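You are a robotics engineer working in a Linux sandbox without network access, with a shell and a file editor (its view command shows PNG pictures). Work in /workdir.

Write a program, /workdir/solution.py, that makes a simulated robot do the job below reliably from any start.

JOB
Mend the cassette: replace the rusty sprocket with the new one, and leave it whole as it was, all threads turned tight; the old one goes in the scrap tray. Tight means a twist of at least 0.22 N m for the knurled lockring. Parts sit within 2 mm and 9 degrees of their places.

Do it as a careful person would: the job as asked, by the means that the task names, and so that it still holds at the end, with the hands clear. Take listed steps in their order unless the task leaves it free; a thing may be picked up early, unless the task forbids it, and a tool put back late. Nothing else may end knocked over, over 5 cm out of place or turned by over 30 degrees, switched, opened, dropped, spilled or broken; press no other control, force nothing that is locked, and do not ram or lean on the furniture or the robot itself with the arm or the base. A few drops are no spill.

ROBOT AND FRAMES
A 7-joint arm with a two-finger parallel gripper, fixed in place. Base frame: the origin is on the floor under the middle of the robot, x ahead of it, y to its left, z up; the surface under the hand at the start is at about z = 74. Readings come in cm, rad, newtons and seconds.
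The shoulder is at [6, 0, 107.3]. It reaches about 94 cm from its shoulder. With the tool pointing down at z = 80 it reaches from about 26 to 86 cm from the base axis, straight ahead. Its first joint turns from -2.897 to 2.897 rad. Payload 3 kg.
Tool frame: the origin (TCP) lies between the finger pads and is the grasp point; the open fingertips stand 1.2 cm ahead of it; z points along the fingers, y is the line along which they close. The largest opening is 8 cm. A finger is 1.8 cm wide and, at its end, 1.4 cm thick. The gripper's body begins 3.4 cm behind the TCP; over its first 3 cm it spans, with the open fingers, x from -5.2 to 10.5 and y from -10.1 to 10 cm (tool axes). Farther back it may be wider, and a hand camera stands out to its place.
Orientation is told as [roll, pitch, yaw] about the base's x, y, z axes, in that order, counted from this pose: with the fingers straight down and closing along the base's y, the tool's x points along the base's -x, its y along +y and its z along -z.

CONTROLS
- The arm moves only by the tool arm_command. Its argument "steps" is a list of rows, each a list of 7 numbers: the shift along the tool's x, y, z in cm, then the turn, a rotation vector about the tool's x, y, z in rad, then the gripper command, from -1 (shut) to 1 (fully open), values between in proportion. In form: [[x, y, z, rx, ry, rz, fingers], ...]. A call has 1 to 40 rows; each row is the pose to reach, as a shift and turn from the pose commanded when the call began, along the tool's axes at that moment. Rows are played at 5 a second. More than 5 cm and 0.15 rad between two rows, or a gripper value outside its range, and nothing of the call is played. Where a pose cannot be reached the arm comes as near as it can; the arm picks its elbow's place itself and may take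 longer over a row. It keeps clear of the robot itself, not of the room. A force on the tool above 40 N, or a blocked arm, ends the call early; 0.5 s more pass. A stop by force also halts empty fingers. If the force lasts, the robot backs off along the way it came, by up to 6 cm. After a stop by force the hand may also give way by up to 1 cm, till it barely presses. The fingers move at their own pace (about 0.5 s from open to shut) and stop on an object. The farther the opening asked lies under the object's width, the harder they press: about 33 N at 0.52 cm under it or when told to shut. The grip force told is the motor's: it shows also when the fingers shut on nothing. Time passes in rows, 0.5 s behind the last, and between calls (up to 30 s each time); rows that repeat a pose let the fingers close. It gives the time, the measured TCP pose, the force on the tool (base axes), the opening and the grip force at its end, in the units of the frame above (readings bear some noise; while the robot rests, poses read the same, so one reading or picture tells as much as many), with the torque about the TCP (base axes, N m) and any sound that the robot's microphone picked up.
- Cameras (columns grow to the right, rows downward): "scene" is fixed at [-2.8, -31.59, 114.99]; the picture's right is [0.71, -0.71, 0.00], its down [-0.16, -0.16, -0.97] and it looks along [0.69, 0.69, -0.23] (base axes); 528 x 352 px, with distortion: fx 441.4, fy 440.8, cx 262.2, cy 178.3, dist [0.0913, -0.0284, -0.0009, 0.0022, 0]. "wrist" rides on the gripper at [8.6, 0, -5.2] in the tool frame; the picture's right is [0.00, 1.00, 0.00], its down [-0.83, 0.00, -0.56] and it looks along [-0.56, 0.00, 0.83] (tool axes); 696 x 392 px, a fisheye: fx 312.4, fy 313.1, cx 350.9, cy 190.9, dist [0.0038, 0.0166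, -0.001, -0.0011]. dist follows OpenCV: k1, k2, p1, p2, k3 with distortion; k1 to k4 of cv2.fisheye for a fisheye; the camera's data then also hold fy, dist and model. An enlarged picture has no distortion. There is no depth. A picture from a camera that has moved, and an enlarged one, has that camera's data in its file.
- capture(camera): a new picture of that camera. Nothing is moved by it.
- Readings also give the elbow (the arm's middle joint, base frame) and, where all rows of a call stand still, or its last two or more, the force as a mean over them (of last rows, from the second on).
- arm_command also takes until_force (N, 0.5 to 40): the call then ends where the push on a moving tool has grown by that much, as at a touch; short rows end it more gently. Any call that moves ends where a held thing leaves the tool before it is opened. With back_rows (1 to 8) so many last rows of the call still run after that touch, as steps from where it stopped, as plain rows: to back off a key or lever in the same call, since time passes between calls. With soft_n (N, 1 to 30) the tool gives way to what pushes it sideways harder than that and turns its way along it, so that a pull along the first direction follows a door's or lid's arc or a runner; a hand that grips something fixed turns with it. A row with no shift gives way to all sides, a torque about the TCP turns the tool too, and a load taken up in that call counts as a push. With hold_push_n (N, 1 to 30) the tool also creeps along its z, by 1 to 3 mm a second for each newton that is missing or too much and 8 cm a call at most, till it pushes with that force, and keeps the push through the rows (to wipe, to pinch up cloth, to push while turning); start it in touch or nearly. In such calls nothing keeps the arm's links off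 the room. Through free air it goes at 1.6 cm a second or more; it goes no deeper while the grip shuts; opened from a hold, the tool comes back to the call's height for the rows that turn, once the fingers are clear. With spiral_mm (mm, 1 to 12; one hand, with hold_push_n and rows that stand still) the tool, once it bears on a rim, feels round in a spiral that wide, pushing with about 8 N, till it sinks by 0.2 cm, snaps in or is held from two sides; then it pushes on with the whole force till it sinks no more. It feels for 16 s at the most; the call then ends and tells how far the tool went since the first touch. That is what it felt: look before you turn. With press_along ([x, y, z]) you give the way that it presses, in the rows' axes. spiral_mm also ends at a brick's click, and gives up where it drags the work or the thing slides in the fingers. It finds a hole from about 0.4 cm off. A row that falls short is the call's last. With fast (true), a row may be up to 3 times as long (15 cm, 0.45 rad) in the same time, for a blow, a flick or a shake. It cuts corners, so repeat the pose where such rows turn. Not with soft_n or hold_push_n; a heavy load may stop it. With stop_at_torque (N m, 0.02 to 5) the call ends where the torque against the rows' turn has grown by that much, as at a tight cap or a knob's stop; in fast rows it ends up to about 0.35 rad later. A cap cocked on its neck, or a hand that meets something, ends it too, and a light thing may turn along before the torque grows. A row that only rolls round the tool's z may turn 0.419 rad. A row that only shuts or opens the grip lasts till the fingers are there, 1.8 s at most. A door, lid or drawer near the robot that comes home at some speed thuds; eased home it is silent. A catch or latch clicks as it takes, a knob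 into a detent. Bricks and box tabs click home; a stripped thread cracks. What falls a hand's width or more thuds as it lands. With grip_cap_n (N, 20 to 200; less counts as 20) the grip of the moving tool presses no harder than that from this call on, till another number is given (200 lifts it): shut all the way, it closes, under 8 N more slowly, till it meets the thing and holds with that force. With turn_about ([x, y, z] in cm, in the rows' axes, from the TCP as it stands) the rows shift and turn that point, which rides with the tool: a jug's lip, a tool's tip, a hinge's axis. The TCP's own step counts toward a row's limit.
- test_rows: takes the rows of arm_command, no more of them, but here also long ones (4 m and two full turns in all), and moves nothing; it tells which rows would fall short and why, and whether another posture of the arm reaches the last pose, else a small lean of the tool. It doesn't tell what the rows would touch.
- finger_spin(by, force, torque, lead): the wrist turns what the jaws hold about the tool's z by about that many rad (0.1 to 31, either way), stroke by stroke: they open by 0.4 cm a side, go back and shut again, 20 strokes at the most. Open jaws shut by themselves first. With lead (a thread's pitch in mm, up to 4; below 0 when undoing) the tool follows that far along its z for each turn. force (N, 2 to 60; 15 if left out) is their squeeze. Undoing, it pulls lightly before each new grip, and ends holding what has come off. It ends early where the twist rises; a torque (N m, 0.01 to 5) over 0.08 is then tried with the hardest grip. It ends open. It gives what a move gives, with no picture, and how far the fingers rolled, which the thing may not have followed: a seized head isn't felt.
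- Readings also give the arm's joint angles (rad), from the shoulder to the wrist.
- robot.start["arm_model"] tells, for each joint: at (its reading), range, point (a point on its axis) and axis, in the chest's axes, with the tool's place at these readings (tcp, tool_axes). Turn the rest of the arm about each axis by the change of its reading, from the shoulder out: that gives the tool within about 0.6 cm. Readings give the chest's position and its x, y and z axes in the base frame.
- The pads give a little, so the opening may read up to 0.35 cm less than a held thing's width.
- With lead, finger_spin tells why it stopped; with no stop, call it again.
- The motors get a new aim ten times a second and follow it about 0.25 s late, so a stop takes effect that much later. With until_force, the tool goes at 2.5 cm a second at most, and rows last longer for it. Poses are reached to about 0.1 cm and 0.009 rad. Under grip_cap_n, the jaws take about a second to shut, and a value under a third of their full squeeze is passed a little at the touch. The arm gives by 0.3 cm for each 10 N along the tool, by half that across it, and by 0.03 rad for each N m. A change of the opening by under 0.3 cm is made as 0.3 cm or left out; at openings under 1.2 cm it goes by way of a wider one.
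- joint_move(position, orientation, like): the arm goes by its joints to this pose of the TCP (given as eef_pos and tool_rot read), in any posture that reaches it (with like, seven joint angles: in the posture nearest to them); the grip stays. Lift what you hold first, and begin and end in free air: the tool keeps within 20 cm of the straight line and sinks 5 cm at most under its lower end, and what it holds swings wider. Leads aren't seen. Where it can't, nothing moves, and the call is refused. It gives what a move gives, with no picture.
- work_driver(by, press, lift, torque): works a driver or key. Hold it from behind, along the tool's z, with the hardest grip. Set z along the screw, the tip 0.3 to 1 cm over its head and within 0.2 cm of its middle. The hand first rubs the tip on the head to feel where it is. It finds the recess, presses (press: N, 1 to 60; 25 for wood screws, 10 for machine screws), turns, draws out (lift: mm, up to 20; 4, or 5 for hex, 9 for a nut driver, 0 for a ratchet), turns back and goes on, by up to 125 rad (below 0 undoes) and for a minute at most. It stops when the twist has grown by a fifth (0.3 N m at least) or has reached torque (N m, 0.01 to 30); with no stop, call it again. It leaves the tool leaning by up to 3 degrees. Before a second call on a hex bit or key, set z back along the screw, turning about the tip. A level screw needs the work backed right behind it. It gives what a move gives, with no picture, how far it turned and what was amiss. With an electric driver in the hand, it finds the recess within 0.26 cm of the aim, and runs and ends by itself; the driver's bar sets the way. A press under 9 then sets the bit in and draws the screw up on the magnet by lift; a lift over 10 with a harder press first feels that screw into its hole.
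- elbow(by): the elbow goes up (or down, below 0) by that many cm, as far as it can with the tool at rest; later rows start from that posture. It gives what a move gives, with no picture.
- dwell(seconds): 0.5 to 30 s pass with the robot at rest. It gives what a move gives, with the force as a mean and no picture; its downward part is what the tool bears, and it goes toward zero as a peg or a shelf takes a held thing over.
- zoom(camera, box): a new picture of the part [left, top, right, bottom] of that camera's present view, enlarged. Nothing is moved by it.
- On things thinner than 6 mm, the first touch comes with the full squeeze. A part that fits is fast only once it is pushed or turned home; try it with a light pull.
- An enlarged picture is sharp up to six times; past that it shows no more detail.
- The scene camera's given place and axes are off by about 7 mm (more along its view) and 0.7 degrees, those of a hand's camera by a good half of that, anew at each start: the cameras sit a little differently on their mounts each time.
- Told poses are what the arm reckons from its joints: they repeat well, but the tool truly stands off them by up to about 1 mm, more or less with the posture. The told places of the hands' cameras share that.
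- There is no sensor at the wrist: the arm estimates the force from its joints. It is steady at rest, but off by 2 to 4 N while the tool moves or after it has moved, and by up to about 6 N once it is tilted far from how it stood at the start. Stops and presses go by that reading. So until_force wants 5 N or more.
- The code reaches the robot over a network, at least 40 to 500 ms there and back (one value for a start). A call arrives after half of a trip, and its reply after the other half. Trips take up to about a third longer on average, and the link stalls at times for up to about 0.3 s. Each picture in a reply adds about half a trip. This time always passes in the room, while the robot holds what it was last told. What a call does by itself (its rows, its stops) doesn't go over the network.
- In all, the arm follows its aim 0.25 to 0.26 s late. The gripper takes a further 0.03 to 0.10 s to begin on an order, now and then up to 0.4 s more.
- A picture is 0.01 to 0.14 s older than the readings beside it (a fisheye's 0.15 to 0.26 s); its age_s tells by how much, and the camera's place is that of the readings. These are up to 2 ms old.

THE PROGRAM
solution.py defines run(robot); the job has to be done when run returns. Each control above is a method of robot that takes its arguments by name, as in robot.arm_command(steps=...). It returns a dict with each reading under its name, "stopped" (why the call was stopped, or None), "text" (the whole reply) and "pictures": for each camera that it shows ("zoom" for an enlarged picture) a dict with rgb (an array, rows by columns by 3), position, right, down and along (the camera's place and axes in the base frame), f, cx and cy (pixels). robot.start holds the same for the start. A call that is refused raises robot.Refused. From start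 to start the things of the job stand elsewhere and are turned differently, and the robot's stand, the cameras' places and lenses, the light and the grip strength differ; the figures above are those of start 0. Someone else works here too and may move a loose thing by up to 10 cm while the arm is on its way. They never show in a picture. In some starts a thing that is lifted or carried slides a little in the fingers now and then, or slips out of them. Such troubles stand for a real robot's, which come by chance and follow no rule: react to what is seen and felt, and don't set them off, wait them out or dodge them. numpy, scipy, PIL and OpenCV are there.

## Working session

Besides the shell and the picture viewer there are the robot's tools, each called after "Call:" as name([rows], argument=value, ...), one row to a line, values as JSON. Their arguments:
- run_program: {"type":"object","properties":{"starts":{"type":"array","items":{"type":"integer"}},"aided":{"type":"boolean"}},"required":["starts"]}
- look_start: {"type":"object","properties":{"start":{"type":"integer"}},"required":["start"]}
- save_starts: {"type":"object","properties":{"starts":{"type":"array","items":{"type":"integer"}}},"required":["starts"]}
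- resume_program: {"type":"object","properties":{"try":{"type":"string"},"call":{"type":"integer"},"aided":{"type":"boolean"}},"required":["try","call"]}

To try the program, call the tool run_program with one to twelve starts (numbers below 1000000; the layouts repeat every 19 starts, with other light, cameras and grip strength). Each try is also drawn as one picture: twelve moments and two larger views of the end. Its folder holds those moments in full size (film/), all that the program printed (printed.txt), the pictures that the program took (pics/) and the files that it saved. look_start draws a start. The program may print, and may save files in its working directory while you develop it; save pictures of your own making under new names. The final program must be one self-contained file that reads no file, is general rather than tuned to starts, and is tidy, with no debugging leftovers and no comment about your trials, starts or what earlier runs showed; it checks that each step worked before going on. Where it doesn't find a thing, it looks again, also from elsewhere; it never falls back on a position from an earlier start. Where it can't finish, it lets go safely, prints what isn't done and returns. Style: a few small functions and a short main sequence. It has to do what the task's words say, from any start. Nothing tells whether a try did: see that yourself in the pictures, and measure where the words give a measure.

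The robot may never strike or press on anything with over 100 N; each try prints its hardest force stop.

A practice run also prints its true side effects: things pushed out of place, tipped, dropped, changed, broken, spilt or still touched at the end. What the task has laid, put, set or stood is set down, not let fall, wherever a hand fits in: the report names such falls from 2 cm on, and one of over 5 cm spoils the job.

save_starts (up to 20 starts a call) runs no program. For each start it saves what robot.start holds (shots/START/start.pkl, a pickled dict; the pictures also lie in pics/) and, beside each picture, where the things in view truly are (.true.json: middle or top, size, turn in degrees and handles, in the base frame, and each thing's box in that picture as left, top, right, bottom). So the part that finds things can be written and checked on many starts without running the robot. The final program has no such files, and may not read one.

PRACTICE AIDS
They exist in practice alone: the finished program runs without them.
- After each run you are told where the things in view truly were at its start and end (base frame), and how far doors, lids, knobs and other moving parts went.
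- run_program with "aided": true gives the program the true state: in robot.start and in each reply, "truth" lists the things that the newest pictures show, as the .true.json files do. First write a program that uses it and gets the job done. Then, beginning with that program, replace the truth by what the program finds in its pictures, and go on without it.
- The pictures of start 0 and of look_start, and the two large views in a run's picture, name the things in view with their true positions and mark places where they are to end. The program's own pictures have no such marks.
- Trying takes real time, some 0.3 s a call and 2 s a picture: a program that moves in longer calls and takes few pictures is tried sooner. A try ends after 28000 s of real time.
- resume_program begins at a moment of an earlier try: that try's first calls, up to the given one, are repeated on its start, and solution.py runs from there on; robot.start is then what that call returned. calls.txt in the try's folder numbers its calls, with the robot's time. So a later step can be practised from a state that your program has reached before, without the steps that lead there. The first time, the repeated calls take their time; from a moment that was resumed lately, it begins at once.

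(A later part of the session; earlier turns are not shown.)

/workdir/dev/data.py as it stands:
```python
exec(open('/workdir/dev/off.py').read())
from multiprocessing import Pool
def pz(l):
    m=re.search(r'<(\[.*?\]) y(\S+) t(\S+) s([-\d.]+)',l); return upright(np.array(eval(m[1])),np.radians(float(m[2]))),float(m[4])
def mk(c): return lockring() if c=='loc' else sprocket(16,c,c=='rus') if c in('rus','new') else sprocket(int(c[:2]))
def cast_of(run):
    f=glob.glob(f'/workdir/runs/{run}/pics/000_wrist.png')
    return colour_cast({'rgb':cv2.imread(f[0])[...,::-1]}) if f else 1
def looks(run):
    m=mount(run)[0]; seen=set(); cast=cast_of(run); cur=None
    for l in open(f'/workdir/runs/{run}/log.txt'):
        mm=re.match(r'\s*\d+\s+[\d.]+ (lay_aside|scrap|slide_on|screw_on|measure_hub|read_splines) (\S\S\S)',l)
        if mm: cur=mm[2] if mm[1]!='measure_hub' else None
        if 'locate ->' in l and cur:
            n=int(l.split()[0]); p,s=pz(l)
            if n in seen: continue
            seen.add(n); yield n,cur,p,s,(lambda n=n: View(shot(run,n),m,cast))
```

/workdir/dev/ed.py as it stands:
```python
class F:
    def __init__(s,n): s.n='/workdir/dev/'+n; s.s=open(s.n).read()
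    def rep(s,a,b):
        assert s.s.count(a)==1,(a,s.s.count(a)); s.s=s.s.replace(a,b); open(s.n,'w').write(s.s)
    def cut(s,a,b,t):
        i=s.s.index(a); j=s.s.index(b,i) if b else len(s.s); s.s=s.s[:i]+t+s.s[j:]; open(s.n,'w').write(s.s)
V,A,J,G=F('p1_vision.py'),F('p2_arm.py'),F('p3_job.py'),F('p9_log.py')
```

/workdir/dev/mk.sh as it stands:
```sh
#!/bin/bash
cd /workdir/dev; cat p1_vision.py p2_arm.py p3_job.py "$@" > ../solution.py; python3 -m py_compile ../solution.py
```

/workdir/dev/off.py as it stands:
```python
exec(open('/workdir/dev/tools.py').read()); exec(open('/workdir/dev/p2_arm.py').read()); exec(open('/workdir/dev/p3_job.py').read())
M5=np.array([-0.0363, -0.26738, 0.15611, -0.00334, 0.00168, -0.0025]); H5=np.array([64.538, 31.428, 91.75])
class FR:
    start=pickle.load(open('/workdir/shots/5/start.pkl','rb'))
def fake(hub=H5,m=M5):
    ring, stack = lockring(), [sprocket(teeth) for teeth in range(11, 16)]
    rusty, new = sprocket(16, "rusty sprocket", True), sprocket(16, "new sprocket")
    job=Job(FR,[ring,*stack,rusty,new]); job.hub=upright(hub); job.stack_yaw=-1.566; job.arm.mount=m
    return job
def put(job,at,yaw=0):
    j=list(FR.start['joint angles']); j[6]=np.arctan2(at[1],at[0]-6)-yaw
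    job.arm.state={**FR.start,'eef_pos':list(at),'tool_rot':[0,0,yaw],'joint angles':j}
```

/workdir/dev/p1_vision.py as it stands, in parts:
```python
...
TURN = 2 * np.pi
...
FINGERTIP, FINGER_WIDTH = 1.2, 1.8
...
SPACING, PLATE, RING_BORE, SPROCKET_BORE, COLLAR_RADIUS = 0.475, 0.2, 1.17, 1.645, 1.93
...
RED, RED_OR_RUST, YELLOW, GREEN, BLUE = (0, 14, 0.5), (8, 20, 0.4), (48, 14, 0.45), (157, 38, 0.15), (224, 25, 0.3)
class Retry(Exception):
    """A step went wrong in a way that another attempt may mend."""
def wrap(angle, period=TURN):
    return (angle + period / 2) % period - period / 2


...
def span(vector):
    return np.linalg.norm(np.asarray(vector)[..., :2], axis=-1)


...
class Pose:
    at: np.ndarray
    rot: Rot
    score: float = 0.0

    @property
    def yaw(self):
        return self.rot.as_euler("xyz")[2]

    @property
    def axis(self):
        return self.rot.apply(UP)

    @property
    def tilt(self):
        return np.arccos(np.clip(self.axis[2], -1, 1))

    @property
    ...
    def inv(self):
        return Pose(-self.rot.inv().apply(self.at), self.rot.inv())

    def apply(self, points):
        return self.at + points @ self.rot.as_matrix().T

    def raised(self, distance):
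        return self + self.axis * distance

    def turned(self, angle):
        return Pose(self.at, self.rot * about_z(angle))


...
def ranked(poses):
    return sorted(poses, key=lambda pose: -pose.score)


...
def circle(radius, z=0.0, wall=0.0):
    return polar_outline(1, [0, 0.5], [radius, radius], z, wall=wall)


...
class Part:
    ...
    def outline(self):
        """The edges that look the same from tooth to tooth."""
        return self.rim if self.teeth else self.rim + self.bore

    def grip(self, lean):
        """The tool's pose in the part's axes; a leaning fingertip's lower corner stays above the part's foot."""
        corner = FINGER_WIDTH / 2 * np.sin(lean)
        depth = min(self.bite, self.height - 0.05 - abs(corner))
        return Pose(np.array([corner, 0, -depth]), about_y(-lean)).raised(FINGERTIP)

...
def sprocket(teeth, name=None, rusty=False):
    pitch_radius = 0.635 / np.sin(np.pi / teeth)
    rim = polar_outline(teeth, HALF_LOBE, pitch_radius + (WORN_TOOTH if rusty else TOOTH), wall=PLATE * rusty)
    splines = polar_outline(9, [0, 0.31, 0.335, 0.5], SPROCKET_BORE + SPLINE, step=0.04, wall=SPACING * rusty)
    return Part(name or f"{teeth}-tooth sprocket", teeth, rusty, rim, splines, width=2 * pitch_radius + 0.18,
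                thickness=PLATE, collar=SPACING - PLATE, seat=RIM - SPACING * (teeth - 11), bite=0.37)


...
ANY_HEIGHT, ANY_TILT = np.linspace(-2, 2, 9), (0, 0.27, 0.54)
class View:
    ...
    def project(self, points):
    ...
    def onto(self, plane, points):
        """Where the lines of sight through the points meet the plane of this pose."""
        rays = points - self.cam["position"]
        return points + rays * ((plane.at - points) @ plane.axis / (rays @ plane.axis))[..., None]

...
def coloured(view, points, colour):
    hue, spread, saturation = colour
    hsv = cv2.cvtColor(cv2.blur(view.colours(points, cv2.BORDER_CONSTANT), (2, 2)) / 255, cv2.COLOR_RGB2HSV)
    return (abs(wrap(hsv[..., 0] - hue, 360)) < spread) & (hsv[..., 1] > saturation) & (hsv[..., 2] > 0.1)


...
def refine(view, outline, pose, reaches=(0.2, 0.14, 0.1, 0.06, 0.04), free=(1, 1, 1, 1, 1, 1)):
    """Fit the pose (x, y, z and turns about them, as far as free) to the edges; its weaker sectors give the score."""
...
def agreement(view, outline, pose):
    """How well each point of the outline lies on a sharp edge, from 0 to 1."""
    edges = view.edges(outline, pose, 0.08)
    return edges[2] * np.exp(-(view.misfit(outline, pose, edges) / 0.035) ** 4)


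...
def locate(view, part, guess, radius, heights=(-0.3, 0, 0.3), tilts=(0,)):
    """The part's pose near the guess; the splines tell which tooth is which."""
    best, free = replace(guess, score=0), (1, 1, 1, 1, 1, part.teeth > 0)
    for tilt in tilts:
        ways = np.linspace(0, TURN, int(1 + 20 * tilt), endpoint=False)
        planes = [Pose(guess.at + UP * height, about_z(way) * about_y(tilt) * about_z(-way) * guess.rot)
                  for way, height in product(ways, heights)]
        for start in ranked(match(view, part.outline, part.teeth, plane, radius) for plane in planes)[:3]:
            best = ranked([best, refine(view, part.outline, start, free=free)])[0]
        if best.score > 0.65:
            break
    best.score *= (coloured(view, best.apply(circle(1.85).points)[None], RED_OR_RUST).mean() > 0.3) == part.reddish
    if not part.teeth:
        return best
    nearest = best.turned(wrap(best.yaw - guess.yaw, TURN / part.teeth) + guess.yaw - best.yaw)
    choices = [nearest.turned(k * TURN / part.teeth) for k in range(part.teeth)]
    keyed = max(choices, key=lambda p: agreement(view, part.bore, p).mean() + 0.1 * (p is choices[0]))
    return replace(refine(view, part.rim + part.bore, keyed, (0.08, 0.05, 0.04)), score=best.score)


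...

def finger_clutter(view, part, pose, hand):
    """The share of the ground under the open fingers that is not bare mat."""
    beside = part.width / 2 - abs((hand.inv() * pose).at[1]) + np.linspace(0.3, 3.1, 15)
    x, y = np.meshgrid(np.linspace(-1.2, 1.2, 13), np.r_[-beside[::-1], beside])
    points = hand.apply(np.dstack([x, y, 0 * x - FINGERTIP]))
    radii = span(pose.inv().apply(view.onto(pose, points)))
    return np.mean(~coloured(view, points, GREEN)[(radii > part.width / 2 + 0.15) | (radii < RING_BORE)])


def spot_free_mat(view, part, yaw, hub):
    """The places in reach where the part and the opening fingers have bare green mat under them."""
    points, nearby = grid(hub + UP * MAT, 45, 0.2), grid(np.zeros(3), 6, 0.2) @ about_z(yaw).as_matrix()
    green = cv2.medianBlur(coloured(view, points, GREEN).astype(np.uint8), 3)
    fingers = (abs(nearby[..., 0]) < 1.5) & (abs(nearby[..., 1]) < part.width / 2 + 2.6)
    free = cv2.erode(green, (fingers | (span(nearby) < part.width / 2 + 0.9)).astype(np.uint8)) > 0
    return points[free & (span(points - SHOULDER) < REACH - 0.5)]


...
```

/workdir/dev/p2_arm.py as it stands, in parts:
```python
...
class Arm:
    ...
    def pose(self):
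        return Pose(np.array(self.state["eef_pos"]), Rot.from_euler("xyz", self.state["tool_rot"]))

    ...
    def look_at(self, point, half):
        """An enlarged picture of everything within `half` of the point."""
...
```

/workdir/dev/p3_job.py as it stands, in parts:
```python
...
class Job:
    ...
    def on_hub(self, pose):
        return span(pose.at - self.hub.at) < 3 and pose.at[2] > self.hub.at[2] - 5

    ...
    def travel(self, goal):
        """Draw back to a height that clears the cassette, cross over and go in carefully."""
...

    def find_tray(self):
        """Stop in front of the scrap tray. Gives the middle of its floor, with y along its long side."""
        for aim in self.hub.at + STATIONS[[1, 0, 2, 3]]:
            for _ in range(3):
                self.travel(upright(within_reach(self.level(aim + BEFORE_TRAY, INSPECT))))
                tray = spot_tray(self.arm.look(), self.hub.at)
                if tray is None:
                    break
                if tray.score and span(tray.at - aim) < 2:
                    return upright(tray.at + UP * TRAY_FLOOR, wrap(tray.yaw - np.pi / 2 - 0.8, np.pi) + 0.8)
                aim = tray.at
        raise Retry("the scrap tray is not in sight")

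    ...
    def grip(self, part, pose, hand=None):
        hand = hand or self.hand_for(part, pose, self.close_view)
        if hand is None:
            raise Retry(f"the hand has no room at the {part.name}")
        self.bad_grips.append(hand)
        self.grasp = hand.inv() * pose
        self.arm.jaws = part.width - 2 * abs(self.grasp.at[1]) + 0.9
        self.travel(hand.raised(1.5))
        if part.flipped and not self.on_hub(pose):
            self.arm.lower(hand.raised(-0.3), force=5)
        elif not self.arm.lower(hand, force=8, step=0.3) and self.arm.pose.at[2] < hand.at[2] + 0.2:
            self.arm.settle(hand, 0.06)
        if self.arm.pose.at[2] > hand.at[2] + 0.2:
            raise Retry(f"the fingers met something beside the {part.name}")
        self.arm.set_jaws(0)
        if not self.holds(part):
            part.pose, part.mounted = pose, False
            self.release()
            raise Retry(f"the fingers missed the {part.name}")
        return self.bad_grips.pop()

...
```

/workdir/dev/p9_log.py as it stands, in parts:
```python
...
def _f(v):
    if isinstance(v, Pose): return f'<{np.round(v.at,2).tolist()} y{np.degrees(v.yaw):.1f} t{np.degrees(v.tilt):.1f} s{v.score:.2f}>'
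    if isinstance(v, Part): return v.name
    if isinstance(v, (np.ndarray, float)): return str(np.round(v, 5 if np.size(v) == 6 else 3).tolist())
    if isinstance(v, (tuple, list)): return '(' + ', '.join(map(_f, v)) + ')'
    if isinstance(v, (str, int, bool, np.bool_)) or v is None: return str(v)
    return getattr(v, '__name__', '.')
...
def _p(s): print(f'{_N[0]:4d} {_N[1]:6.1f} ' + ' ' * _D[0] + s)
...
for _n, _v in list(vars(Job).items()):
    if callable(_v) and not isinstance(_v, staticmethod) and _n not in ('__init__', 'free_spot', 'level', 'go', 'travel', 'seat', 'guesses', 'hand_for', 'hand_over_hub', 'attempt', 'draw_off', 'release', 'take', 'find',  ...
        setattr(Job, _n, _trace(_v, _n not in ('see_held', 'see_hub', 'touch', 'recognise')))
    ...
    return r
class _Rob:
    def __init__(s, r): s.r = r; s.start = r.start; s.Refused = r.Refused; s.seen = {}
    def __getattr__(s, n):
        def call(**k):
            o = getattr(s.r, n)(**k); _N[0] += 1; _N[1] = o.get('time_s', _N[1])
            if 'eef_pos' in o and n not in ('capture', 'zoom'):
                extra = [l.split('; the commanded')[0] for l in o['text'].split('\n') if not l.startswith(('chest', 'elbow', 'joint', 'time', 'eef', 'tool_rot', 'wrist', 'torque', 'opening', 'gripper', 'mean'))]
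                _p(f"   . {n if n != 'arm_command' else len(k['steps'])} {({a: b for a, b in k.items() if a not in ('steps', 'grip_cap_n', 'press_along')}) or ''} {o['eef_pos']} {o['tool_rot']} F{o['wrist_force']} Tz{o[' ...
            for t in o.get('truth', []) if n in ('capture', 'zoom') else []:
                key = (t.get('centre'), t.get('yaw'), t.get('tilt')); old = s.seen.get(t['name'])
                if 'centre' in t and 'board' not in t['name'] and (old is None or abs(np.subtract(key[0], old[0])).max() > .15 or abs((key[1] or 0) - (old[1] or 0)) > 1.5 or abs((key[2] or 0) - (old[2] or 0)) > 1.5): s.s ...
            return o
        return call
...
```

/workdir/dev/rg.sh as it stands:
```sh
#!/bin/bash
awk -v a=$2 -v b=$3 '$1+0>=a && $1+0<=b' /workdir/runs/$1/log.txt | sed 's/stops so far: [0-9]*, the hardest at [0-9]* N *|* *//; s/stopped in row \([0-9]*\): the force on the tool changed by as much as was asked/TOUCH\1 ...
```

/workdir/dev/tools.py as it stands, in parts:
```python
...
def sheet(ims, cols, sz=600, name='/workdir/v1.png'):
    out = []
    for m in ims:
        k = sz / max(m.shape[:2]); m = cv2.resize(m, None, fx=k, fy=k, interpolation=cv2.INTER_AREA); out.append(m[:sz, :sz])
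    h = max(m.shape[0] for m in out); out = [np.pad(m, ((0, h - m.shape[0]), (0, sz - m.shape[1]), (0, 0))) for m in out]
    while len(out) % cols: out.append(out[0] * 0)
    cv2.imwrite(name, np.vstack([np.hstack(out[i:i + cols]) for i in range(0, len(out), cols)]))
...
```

```bash
cd /workdir/dev; cat tools.py | head -60; cat > t17.py <<'E'
exec(open('data.py').read())
import pickle
def one(run):
    cv2.setNumThreads(1); T=[]
    for n,cur,p,s,v in looks(run):
        if s<.42 or s>0.62 or (run=='032_start14' and 248<n<256): continue
        T.append((run,n,cur,round(s,2),np.round(p.at,2).tolist()))
    return T
for r in sys.argv[1:]:
    for t in one(r): print(t)
E
python3 t17.py 032_start{38,59,12,13,14,15}
```

```text
import sys, re, json, glob, pickle, time
exec(open('/workdir/dev/p1_vision.py').read())
def pic(run, n):
    f = glob.glob(f'/workdir/runs/{run}/pics/{n:03d}_*.png')[-1]; c = json.load(open(f[:-3] + 'json'))
    c = {k: np.array(v) if isinstance(v, list) else v for k, v in c.items()}; c['rgb'] = cv2.imread(f)[..., ::-1].copy(); return c
def mount(run):
    l = [x for x in open(f'/workdir/runs/{run}/log.txt') if 'mount_from' in x][-1]
    return [np.array(v) for v in eval(l.split('->')[1])]
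def sh(p): return f'{p.at.round(3)} yaw {np.degrees(p.yaw):.1f} tilt {np.degrees(p.tilt):.1f} sc {p.score:.2f}'
def draw(v, outline, pose, im=None, col=(0, 255, 255)):
    im = v.cam['rgb'][..., ::-1].copy() if im is None else im
    for p in v.project(pose.at + pose.rot.apply(outline.points)): cv2.circle(im, tuple(p.round().astype(int)), 1, col, -1)
    return im
def sheet(ims, cols, sz=600, name='/workdir/v1.png'):
    out = []
    for m in ims:
        k = sz / max(m.shape[:2]); m = cv2.resize(m, None, fx=k, fy=k, interpolation=cv2.INTER_AREA); out.append(m[:sz, :sz])
    h = max(m.shape[0] for m in out); out = [np.pad(m, ((0, h - m.shape[0]), (0, sz - m.shape[1]), (0, 0))) for m in out]
    while len(out) % cols: out.append(out[0] * 0)
    cv2.imwrite(name, np.vstack([np.hstack(out[i:i + cols]) for i in range(0, len(out), cols)]))
def L(p): return pickle.load(open(f'/workdir/runs/{p}.pkl', 'rb'))
def shot(run, call):
    """picture of call number (as in calls.txt)"""
    L_ = [(int(l.split()[0]), l.split()[3]) for l in open(f'/workdir/runs/{run}/calls.txt') if l[0].isdigit() and l.split()[3] in ('zoom', 'capture')]
    P_ = sorted(int(f.split('/')[-1].split('_')[0]) for f in glob.glob(f'/workdir/runs/{run}/pics/*.png'))
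    return pic(run, P_[[c for c, _ in L_].index(call) - len(L_)])
M29 = np.array([0.44012, 0.05305, 0.31559, -0.00022, 0.00084, 0.00292]); H29 = np.array([74.6, 31.406, 91.75])
('032_start38', 225, '14-', 0.46, [64.42, 31.45, 97.97])
('032_start59', 93, '13-', 0.43, [57.05, 21.98, 76.61])
('032_start59', 237, '15-', 0.46, [69.52, 21.52, 91.95])
('032_start59', 339, '14-', 0.47, [69.31, 21.57, 99.11])
('032_start12', 211, '15-', 0.45, [69.65, 26.41, 97.86])
('032_start12', 260, '14-', 0.48, [69.48, 26.44, 98.03])
('032_start12', 304, '13-', 0.47, [69.63, 26.46, 98.02])
('032_start13', 255, '14-', 0.49, [64.47, 31.45, 97.79])
('032_start15', 217, '14-', 0.45, [64.51, 31.54, 97.88])
```

```bash
cd /workdir/dev; cat > t17.py <<'E'
exec(open('data.py').read())
cases={'032_start38':[225],'032_start59':[237],'032_start12':[211,304]}
ims=[]
for run,ns in cases.items():
    for n,cur,p,s,v in looks(run):
        if n in ns:
            v=v(); part=mk(cur); r=locate(v,part,p,.5,(0,),(0,))
            a=agreement(v,part.outline,r); print(run,n,sh(r),[round(x.mean(),2) for x in np.array_split(a,8)], 'bore',agreement(v,part.bore,r).mean().round(2))
            im=v.cam['rgb'][...,::-1].copy()
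            for q,w in zip(v.project(r.apply(part.outline.points)),a): cv2.circle(im,tuple(q.round().astype(int)),2,(0,int(255*w),int(255*(1-w))),-1)
            ims.append(im)
sheet(ims,2,600)
E
python3 t17.py
```

```text
032_start38 225 [64.428 31.447 97.971] yaw -89.9 tilt 1.8 sc 0.47 [np.float64(0.5), np.float64(0.36), np.float64(0.32), np.float64(0.58), np.float64(0.32), np.float64(0.72), np.float64(0.85), np.float64(0.36)] bore 0.61
032_start59 237 [69.52 21.52 91.95] yaw -89.1 tilt 1.7 sc 0.46 [np.float64(0.66), np.float64(0.37), np.float64(0.64), np.float64(0.32), np.float64(0.56), np.float64(0.79), np.float64(0.54), np.float64(0.33)] bore 0.61
032_start12 211 [69.669 26.41  97.85 ] yaw -89.6 tilt 0.6 sc 0.45 [np.float64(0.69), np.float64(0.76), np.float64(0.62), np.float64(0.7), np.float64(0.72), np.float64(0.57), np.float64(0.68), np.float64(0.81)] bore 0.82
032_start12 304 [69.625 26.457 98.02 ] yaw -89.3 tilt 2.0 sc 0.48 [np.float64(0.72), np.float64(0.4), np.float64(0.52), np.float64(0.43), np.float64(0.44), np.float64(0.7), np.float64(0.4), np.float64(0.42)] bore 0.58
```

View /workdir/v1.png

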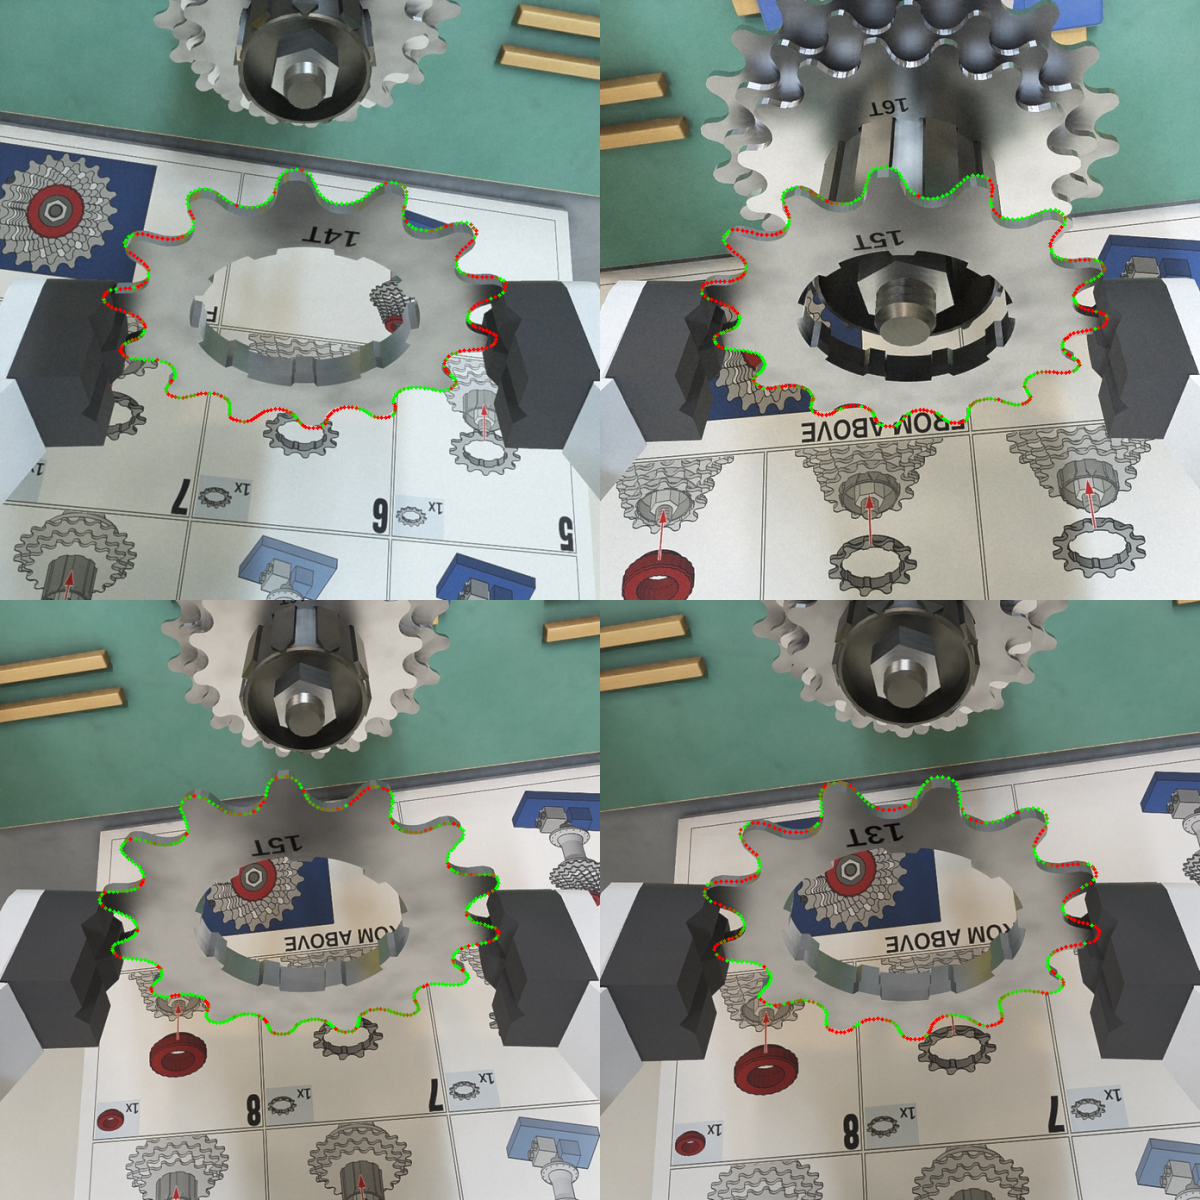

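```bash
cd /workdir/dev; cat > t18.py <<'E'
exec(open('data.py').read())
def sil(part): return replace(part.outline, walls=part.outline.walls*0+PLATE)
def both(v,part,r):
    a=refine(v,part.outline,r); b=refine(v,sil(part),r); c=refine(v,part.outline,b,(0.06,0.04))
    return a.score,b.score,c.score,np.linalg.norm(a.at-c.at)
def one(run):
    cv2.setNumThreads(1); T=[];Fa=[]
    for n,cur,p,s,v in looks(run):
        if s<.42 or cur in('loc','rus') or (run=='032_start14' and 248<n<256): continue
        v=v(); part=mk(cur); kind='held' if p.at[2]>91.7 else 'lie'
        r=locate(v,part,p,.5,(0,),(0,)); T.append((kind,cur,n,r.score,*both(v,part,r),run))
        if n%3==0:
            w=sprocket(part.teeth+(1 if n%2 and part.teeth<16 or part.teeth==11 else -1)); r=locate(v,w,p,2,ANY_HEIGHT,(0,.27)); Fa.append((kind,cur,n,r.score,*both(v,w,r)))
    return T,Fa
R=Pool(2).map(one,sys.argv[1:]); T=sum((r[0] for r in R),[]); Fa=sum((r[1] for r in R),[])
f=lambda t:'/'.join(f'{x:.2f}' for x in t[3:8])
for kind in('held','lie'):
    a=sorted((t for t in T if t[0]==kind),key=lambda t:t[3]); print(kind,len(a),*[f(t) for t in a[:14]]); print(' worst sil',*[f(t) for t in sorted(a,key=lambda t:t[5])[:6]])
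print('false',len(Fa),*[f(t) for t in sorted(Fa,key=lambda t:-max(t[3:7]))[:8]])
E
time timeout 550 python3 t18.py 032_start{38,59,12,13,14,15} 2>&1 | tail -12
```

```text
held 83 0.33/0.32/0.34/0.35/0.16 0.39/0.37/0.36/0.38/0.06 0.42/0.42/0.67/0.72/0.16 0.43/0.75/0.69/0.75/0.00 0.45/0.45/0.68/0.70/0.11 0.46/0.45/0.69/0.75/0.08 0.46/0.45/0.69/0.76/0.09 0.47/0.44/0.74/0.71/0.15 0.47/0.47/0.75/0.78/0.08 0.48/0.48/0.73/0.81/0.08 0.70/0.70/0.64/0.70/0.00 0.72/0.72/0.69/0.72/0.00 0.72/0.72/0.68/0.72/0.00 0.72/0.72/0.68/0.72/0.00
 worst sil 0.33/0.32/0.34/0.35/0.16 0.39/0.37/0.36/0.38/0.06 0.74/0.74/0.63/0.74/0.00 0.70/0.70/0.64/0.70/0.00 0.74/0.74/0.65/0.74/0.00 0.75/0.75/0.67/0.74/0.00
lie 64 0.33/0.34/0.28/0.32/0.04 0.34/0.30/0.34/0.31/0.40 0.35/0.32/0.34/0.30/0.14 0.35/0.33/0.39/0.32/0.05 0.40/0.37/0.39/0.40/0.28 0.68/0.67/0.52/0.68/0.00 0.69/0.69/0.61/0.70/0.00 0.74/0.74/0.60/0.74/0.01 0.75/0.75/0.55/0.75/0.00 0.76/0.76/0.61/0.76/0.00 0.76/0.76/0.62/0.76/0.00 0.76/0.76/0.58/0.77/0.00 0.84/0.84/0.82/0.84/0.00 0.87/0.87/0.79/0.87/0.00
 worst sil 0.33/0.34/0.28/0.32/0.04 0.35/0.32/0.34/0.30/0.14 0.34/0.30/0.34/0.31/0.40 0.35/0.33/0.39/0.32/0.05 0.40/0.37/0.39/0.40/0.28 0.95/0.95/0.51/0.89/0.01
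false 47 0.59/0.58/0.56/0.60/0.00 0.44/0.50/0.45/0.46/0.05 0.44/0.42/0.47/0.42/0.04 0.43/0.43/0.39/0.46/0.06 0.46/0.45/0.43/0.44/0.11 0.45/0.45/0.37/0.45/0.02 0.41/0.38/0.45/0.36/0.28 0.44/0.44/0.44/0.44/0.06
real	1m19.560s
user	2m22.199s
sys	0m0.417s
```

```bash
cd /workdir/dev; grep -n -i "force" ../runs/032_start14/log.txt | grep -v until_force | cut -c1-220 | head; ./rg.sh 032_start14 240 256 230 | head -40
```

```text
37:  27   86.8      . finger_spin {'by': -10, 'lead': -1.1, 'force': 40} [64.64, 31.49, 92.64] [0.019, -0.005, -2.571] F[0.1, -0.2, -1.5] Tz-0.11 op5.89 g0.1 fingers rolled: -10.001 | strokes: 5
39:  29  132.6      . finger_spin {'by': -10, 'lead': -1.1, 'force': 40} [64.67, 31.49, 93.17] [0.009, 0.005, -2.042] F[0.7, 0.0, -2.4] Tz-0.1 op3.91 g28.8 fingers rolled: -9.948 | strokes: 4 | stopped: it has come off i
340: 241  561.7      . 2  [52.19, 39.93, 76.71] [0.0, 0.005, -0.368] F[-0.9, -1.3, -0.8] Tz-0.14 op2.81 g0.0 stops so far: 1, the hardest at 40 N | stopped in row 1: the force on the tool passed its limit at 40 N (the re
495: 335  846.5     . finger_spin {'by': 30, 'lead': 1.1, 'force': 40, 'torque': 0.4} [64.65, 31.44, 92.63] [-0.007, 0.014, -1.41] F[-0.5, -0.3, -1.2] Tz-0.07 op5.82 g0.0 stops so far: 1, the hardest at 40 N | fingers ro
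496: 336  871.5     . finger_spin {'by': 30, 'lead': 1.1, 'force': 40, 'torque': 0.4} [64.63, 31.47, 92.64] [0.007, 0.003, 0.239] F[0.9, -0.9, 0.2] Tz-0.11 op5.84 g0.1 stops so far: 1, the hardest at 40 N | fingers rolle
240 . 1 [52.29,40.0,76.96] [-0.368] F[-2.3,-3.7,8.3] Tz0.02 op6.37 g0.1 
241 . 2 [52.19,39.93,76.71] [-0.368] F[-0.9,-1.3,-0.8] Tz-0.14 op2.81 g0.0 stopped in row 1: the force on the tool passed its limit at 40 N (the readings are from after the stop)
242 . 2 [52.21,39.94,76.69] [-0.368] F[-0.8,-1.4,-1.0] Tz-0.14 op3.5 g0.0 
243 . 3 [52.26,39.93,79.67] [-0.368] F[-0.5,-0.8,-2.2] Tz-0.15 op3.5 g0.0 
243 !! Retry in grip: the fingers missed the 13T
243 empty_hand 13T
244 . 2 [52.27,39.95,79.65] [-0.368] F[-0.5,-1.0,-1.8] Tz-0.15 op3.5 g0.0 
245 . 3 [52.25,39.94,82.66] [-0.368] F[-0.8,-0.7,-2.4] Tz-0.07 op3.5 g0.1 
245 slide_on 13T
245 see_lying 13T <[52.25,39.98,75.95] y-101.0 t0.1 s0.98>
246 . 5 [52.28,39.78,95.86] [-0.37] F[-0.6,-1.1,-2.2] Tz-0.05 op3.5 g0.0 
247 . 5 [52.24,40.04,95.86] [-1.061] F[-0.5,-0.6,-0.7] Tz-0.04 op3.5 g0.1 
248 . 28 {'uf': 12} [52.31,39.95,83.3] [-1.068] F[-1.3,-1.2,0.6] Tz0.08 op3.5 g0.1 
249 locate -> <[53.88,39.06,79.47] y-92.7 t26.8 s0.27> 13- like 0.28
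249 locate -> <[53.86,39.11,79.53] y-92.7 t26.0 s0.27> 13- flipped like 0.31
250 . 5 [52.17,39.91,95.8] [-1.068] F[0.5,-0.4,-1.8] Tz-0.11 op3.5 g0.0 
251 . 10 [59.26,40.02,98.87] [0.0] F[-2.2,-0.6,-1.2] Tz-0.18 op3.5 g0.1 
252 locate -> <[53.78,37.33,80.27] y-97.0 t38.5 s0.21> 13- like 0.22
252 locate -> <[53.8,37.32,80.21] y-96.9 t37.8 s0.21> 13- flipped like 0.22
253 . 18 [48.13,45.64,98.82] [2.203] F[0.6,-1.2,-1.5] Tz-0.14 op3.5 g0.1 
254 locate -> <[50.8,43.2,77.53] y-112.2 t13.7 s0.25> 13- like 0.23
254 locate -> <[50.79,43.2,77.5] y-112.3 t12.8 s0.25> 13- flipped like 0.25
255 . 18 [52.58,31.54,95.87] [0.002] F[-2.0,0.4,0.2] Tz-0.15 op3.5 g0.1 
256 match -> <[53.37,45.87,77.56] y-100.6 t0.0 s0.43>
256 match -> <[53.77,46.37,76.76] y-100.6 t0.0 s0.57>
256 match -> <[54.07,46.87,75.96] y-100.6 t0.0 s0.66>
256 match -> <[54.66,47.78,74.56] y-100.6 t0.0 s0.63>
256 see_lying 13T <[54.07,46.87,75.96] y-100.6 t0.0 s0.66>
```

```bash
cd /workdir/dev; grep -h "'until_force': 8" ../runs/03[0-2]_start*/log.txt | awk '{ if ($0 ~ /stopped|grown|touch/) print }' | cut -c1-230 | head -20; grep -h "'until_force': 8" ../runs/03[0-2]_start*/log.txt | wc -l
```

```text
 247  661.7      . 5 {'until_force': 8} [58.02, 23.45, 77.22] [-0.004, 0.003, -0.571] F[0.7, -0.3, 2.8] Tz0.05 op7.24 g0.0 stopped in row 5: the force on the tool changed by as much as was asked
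 255  682.1      . 5 {'until_force': 8} [58.01, 23.41, 77.29] [-0.002, 0.005, 0.11] F[0.1, 0.0, 1.3] Tz0.05 op7.24 g0.0 stopped in row 5: the force on the tool changed by as much as was asked
 263  702.2      . 5 {'until_force': 8} [58.01, 23.43, 77.23] [-0.003, -0.003, -0.578] F[0.7, 0.4, 0.0] Tz0.09 op7.24 g0.0 stopped in row 5: the force on the tool changed by as much as was asked
 273  731.5      . 5 {'until_force': 8} [59.42, 25.56, 77.29] [-0.194, 0.0, -0.585] F[-0.5, -0.8, 2.1] Tz-0.07 op2.6 g0.2 stopped in row 5: the force on the tool changed by as much as was asked
 281  752.1      . 5 {'until_force': 8} [58.07, 23.42, 77.27] [0.0, 0.0, 0.119] F[0.9, -1.3, -0.4] Tz0.08 op7.18 g0.1 stopped in row 5: the force on the tool changed by as much as was asked
212
```

```bash
cd /workdir/dev; cat > t19.py <<'E'
import re,glob,numpy as np
R=[]
for f in sorted(glob.glob('/workdir/runs/0[23]*_start*/log.txt')):
    prev=None
    for l in open(f):
        m=re.search(r'\] (\[\S+, \S+, \S+\]) F(\[.*?\])',l)
        if not m: continue
        F=np.array(eval(m[2])); rot=eval(m[1])
        if "'until_force': 8}" in l and prev is not None: R.append((round(F[2],1),round(F[2]-prev[2],1),'stop' if 'stopped' in l else '',round(np.hypot(*rot[:2]),2),f.split('/')[3],l.split()[0]))
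        prev=F
R.sort(reverse=True); print(len(R)); print(*R[:22],sep='\n')
E
python3 t19.py
```

```text
263
(np.float64(6.9), np.float64(5.0), '', np.float64(0.01), '032_start38', '210')
(np.float64(5.8), np.float64(6.2), '', np.float64(0.22), '028_start5', '67')
(np.float64(4.3), np.float64(3.2), '', np.float64(0.01), '032_start14', '239')
(np.float64(4.0), np.float64(4.2), '', np.float64(0.22), '028_start5', '89')
(np.float64(3.9), np.float64(3.7), 'stop', np.float64(0.02), '029_start5', '215')
(np.float64(3.7), np.float64(3.0), '', np.float64(0.01), '030_start8', '288')
(np.float64(3.5), np.float64(3.9), '', np.float64(0.34), '029_start5', '69')
(np.float64(3.3), np.float64(4.7), '', np.float64(0.22), '028_start5', '115')
(np.float64(3.0), np.float64(1.5), '', np.float64(0.0), '032_start12', '95')
(np.float64(3.0), np.float64(1.2), '', np.float64(0.0), '030_start19', '25')
(np.float64(3.0), np.float64(0.8), '', np.float64(0.01), '032_start38', '220')
(np.float64(2.9), np.float64(3.3), 'stop', np.float64(0.54), '028_start5', '107')
(np.float64(2.9), np.float64(2.8), '', np.float64(0.0), '032_start38', '100')
(np.float64(2.8), np.float64(1.7), 'stop', np.float64(0.0), '032_start59', '247')
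(np.float64(2.7), np.float64(4.1), '', np.float64(0.22), '028_start5', '99')
(np.float64(2.7), np.float64(3.3), '', np.float64(0.13), '028_start5', '317')
(np.float64(2.7), np.float64(1.6), '', np.float64(0.01), '030_start19', '234')
(np.float64(2.7), np.float64(1.2), '', np.float64(0.0), '032_start12', '255')
(np.float64(2.6), np.float64(1.7), '', np.float64(0.01), '030_start8', '164')
(np.float64(2.4), np.float64(2.4), '', np.float64(0.01), '032_start12', '296')
(np.float64(2.4), np.float64(0.9), '', np.float64(0.01), '030_start8', '315')
(np.float64(2.4), np.float64(0.6), '', np.float64(0.0), '030_start19', '113')
```

```bash
cd /workdir/dev; cat > /tmp/e.py <<'E'
import sys; sys.path.insert(0,'/workdir/dev')
from ed import *
V.rep('''    def grip(self, lean):''','''    @property
    def silhouette(self):
        return replace(self.outline, walls=np.maximum(self.outline.walls, PLATE))

    def grip(self, lean):''')
V.rep('''            best = ranked([best, refine(view, part.outline, start, free=free)])[0]
''','''            best = ranked([best, refine(view, part.outline, start, free=free)])[0]
        start = refine(view, part.silhouette, best, free=free)
        best = ranked([best, refine(view, part.outline, start, (0.06, 0.04), free)])[0]
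''')
V.cut('''    nearest = best.turned(''','''    return replace(refine(view, part.rim + part.bore''','''    keyed = max((best.turned(k * TURN / part.teeth) for k in range(part.teeth)),
                key=lambda p: agreement(view, part.bore, p).mean() + 0.1 * np.exp(-abs(wrap(p.yaw - guess.yaw))))
''')
V.cut('''def finger_clutter(''','''def spot_free_mat''','''def finger_clutter(view, part, pose, hand):
    """The share of the ground under the open fingers that is not bare mat; their roots need room from the tray."""
    outward = np.linspace(0.3, 3.1, 15)
    beside = part.width / 2 - abs((hand.inv() * pose).at[1]) + outward
    x, y = np.meshgrid(np.linspace(-1.2, 1.2, 13), np.r_[-beside[::-1], beside])
    points = hand.apply(np.dstack([x, y, 0 * x - FINGERTIP]))
    radii = span(pose.inv().apply(view.onto(pose, points)))
    blocked = np.where(abs(y) < beside[0] + 2.1, ~coloured(view, points, GREEN), coloured(view, points, YELLOW))
    return np.mean(blocked[(radii > part.width / 2 + 0.15) | (radii < RING_BORE)])


''')
V.rep('''    outward = np.linspace(0.3, 3.1, 15)
    beside = part.width / 2 - abs((hand.inv() * pose).at[1]) + outward
''','''    beside = part.width / 2 - abs((hand.inv() * pose).at[1]) + np.linspace(0.3, 3.1, 15)
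''')
J.rep('''        self.travel(hand.raised(1.5))
''','''        self.travel(hand.raised(1.5))
        if not self.on_hub(pose):
            self.confirm(part, pose)
''')
J.rep('''    def find_tray(self):''','''    def confirm(self, part, pose):
        view = self.arm.look_at(pose.at, part.width / 2 + 1)
        if likeness(view, part, refine(view, part.rim + part.bore, pose)) < 0.35:
            raise Retry(f"the {part.name} is no longer where it was seen")

    def find_tray(self):''')
G.rep("'on_hub', 'holds', 'over')","'on_hub', 'holds', 'over', 'confirm')")
G.rep('''class _Rob:''','''_k = likeness
def likeness(view, part, pose):
    import sys
    r = _k(view, part, pose)
    if sys._getframe(1).f_code.co_name == 'confirm': _p(f'confirm {r:.2f} {_f(pose)}')
    return r
class _Rob:''')
E
python3 /tmp/e.py && ./mk.sh p9_log.py && cat t14.py && ls ../runs | tr '\n' ' '
```

```text
# regression: recognise() on every logged picture of a part
exec(open('off.py').read())
from multiprocessing import Pool
def pz(l):
    m=re.search(r'<(\[.*?\]) y(\S+) t(\S+) s([\d.]+)',l); return upright(np.array(eval(m[1])),np.radians(float(m[2]))),float(m[4])
def mk(c): return lockring() if c=='loc' else sprocket(16,c,c=='rus') if c in('rus','new') else sprocket(int(c[:2]))
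def one(run):
    cv2.setNumThreads(1)
    m=mount(run)[0]; seen=set(); o={}; bad=[]
    cast=colour_cast(pickle.load(open(f'/workdir/shots/{run.split("start")[1]}/start.pkl','rb'))['pictures']['wrist'])
    cur=None
    for l in open(f'/workdir/runs/{run}/log.txt'):
        mm=re.match(r'\s*\d+\s+[\d.]+ (lay_aside|scrap|slide_on|screw_on|measure_hub|read_splines) (\S\S\S)',l)
        if mm: cur=mm[2] if mm[1]!='measure_hub' else None
        if 'locate ->' in l and cur:
            n=int(l.split()[0]); p,s=pz(l)
            if n in seen or s<.56 or len(o.get(cur,[]))>7: continue
            seen.add(n); v=View(shot(run,n),m,cast); part=mk(cur)
            r=recognise(v,part,p+np.array([.2,-.2,.1])); o.setdefault(cur,[]).append(r.score if r else 0)
            if not r or part.flipped or np.linalg.norm(r.at-p.at)>.15: bad.append((n,cur,r and sh(r),part.flipped,sh(p)))
            if cur in('rus','new') and len(o[cur])<3 and recognise(v,mk({'rus':'new','new':'rus'}[cur]),p): bad.append((n,'TWIN'))
    return run+' '+' '.join(f'{k}{len(a)}:{min(a):.2f}' for k,a in o.items())+''.join(f'\n   {b}' for b in bad)
for r in Pool(4).map(one,sys.argv[1:]): print(r)
002_start1 003_start3 004_start3 005_start3 006_start3 007_start3 008_start3 009_start3 010_start10 010_start3 010_start7 011_start3 012_start3 013_start3 014_start10 014_start7 016_start21 016_start26 016_start29 017_start29 018_start0 018_start1 018_start2 018_start4 018_start5 018_start6 019_start2 020_start2 021_start2 022_start2 023_start5 024_start5 025_start5 026_start5 027_start5 028_start5 029_start5 030_start11 030_start19 030_start20 030_start40 030_start8 030_start9 031_start9 032_start12 032_start13 032_start14 032_start15 032_start38 032_start59 
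```

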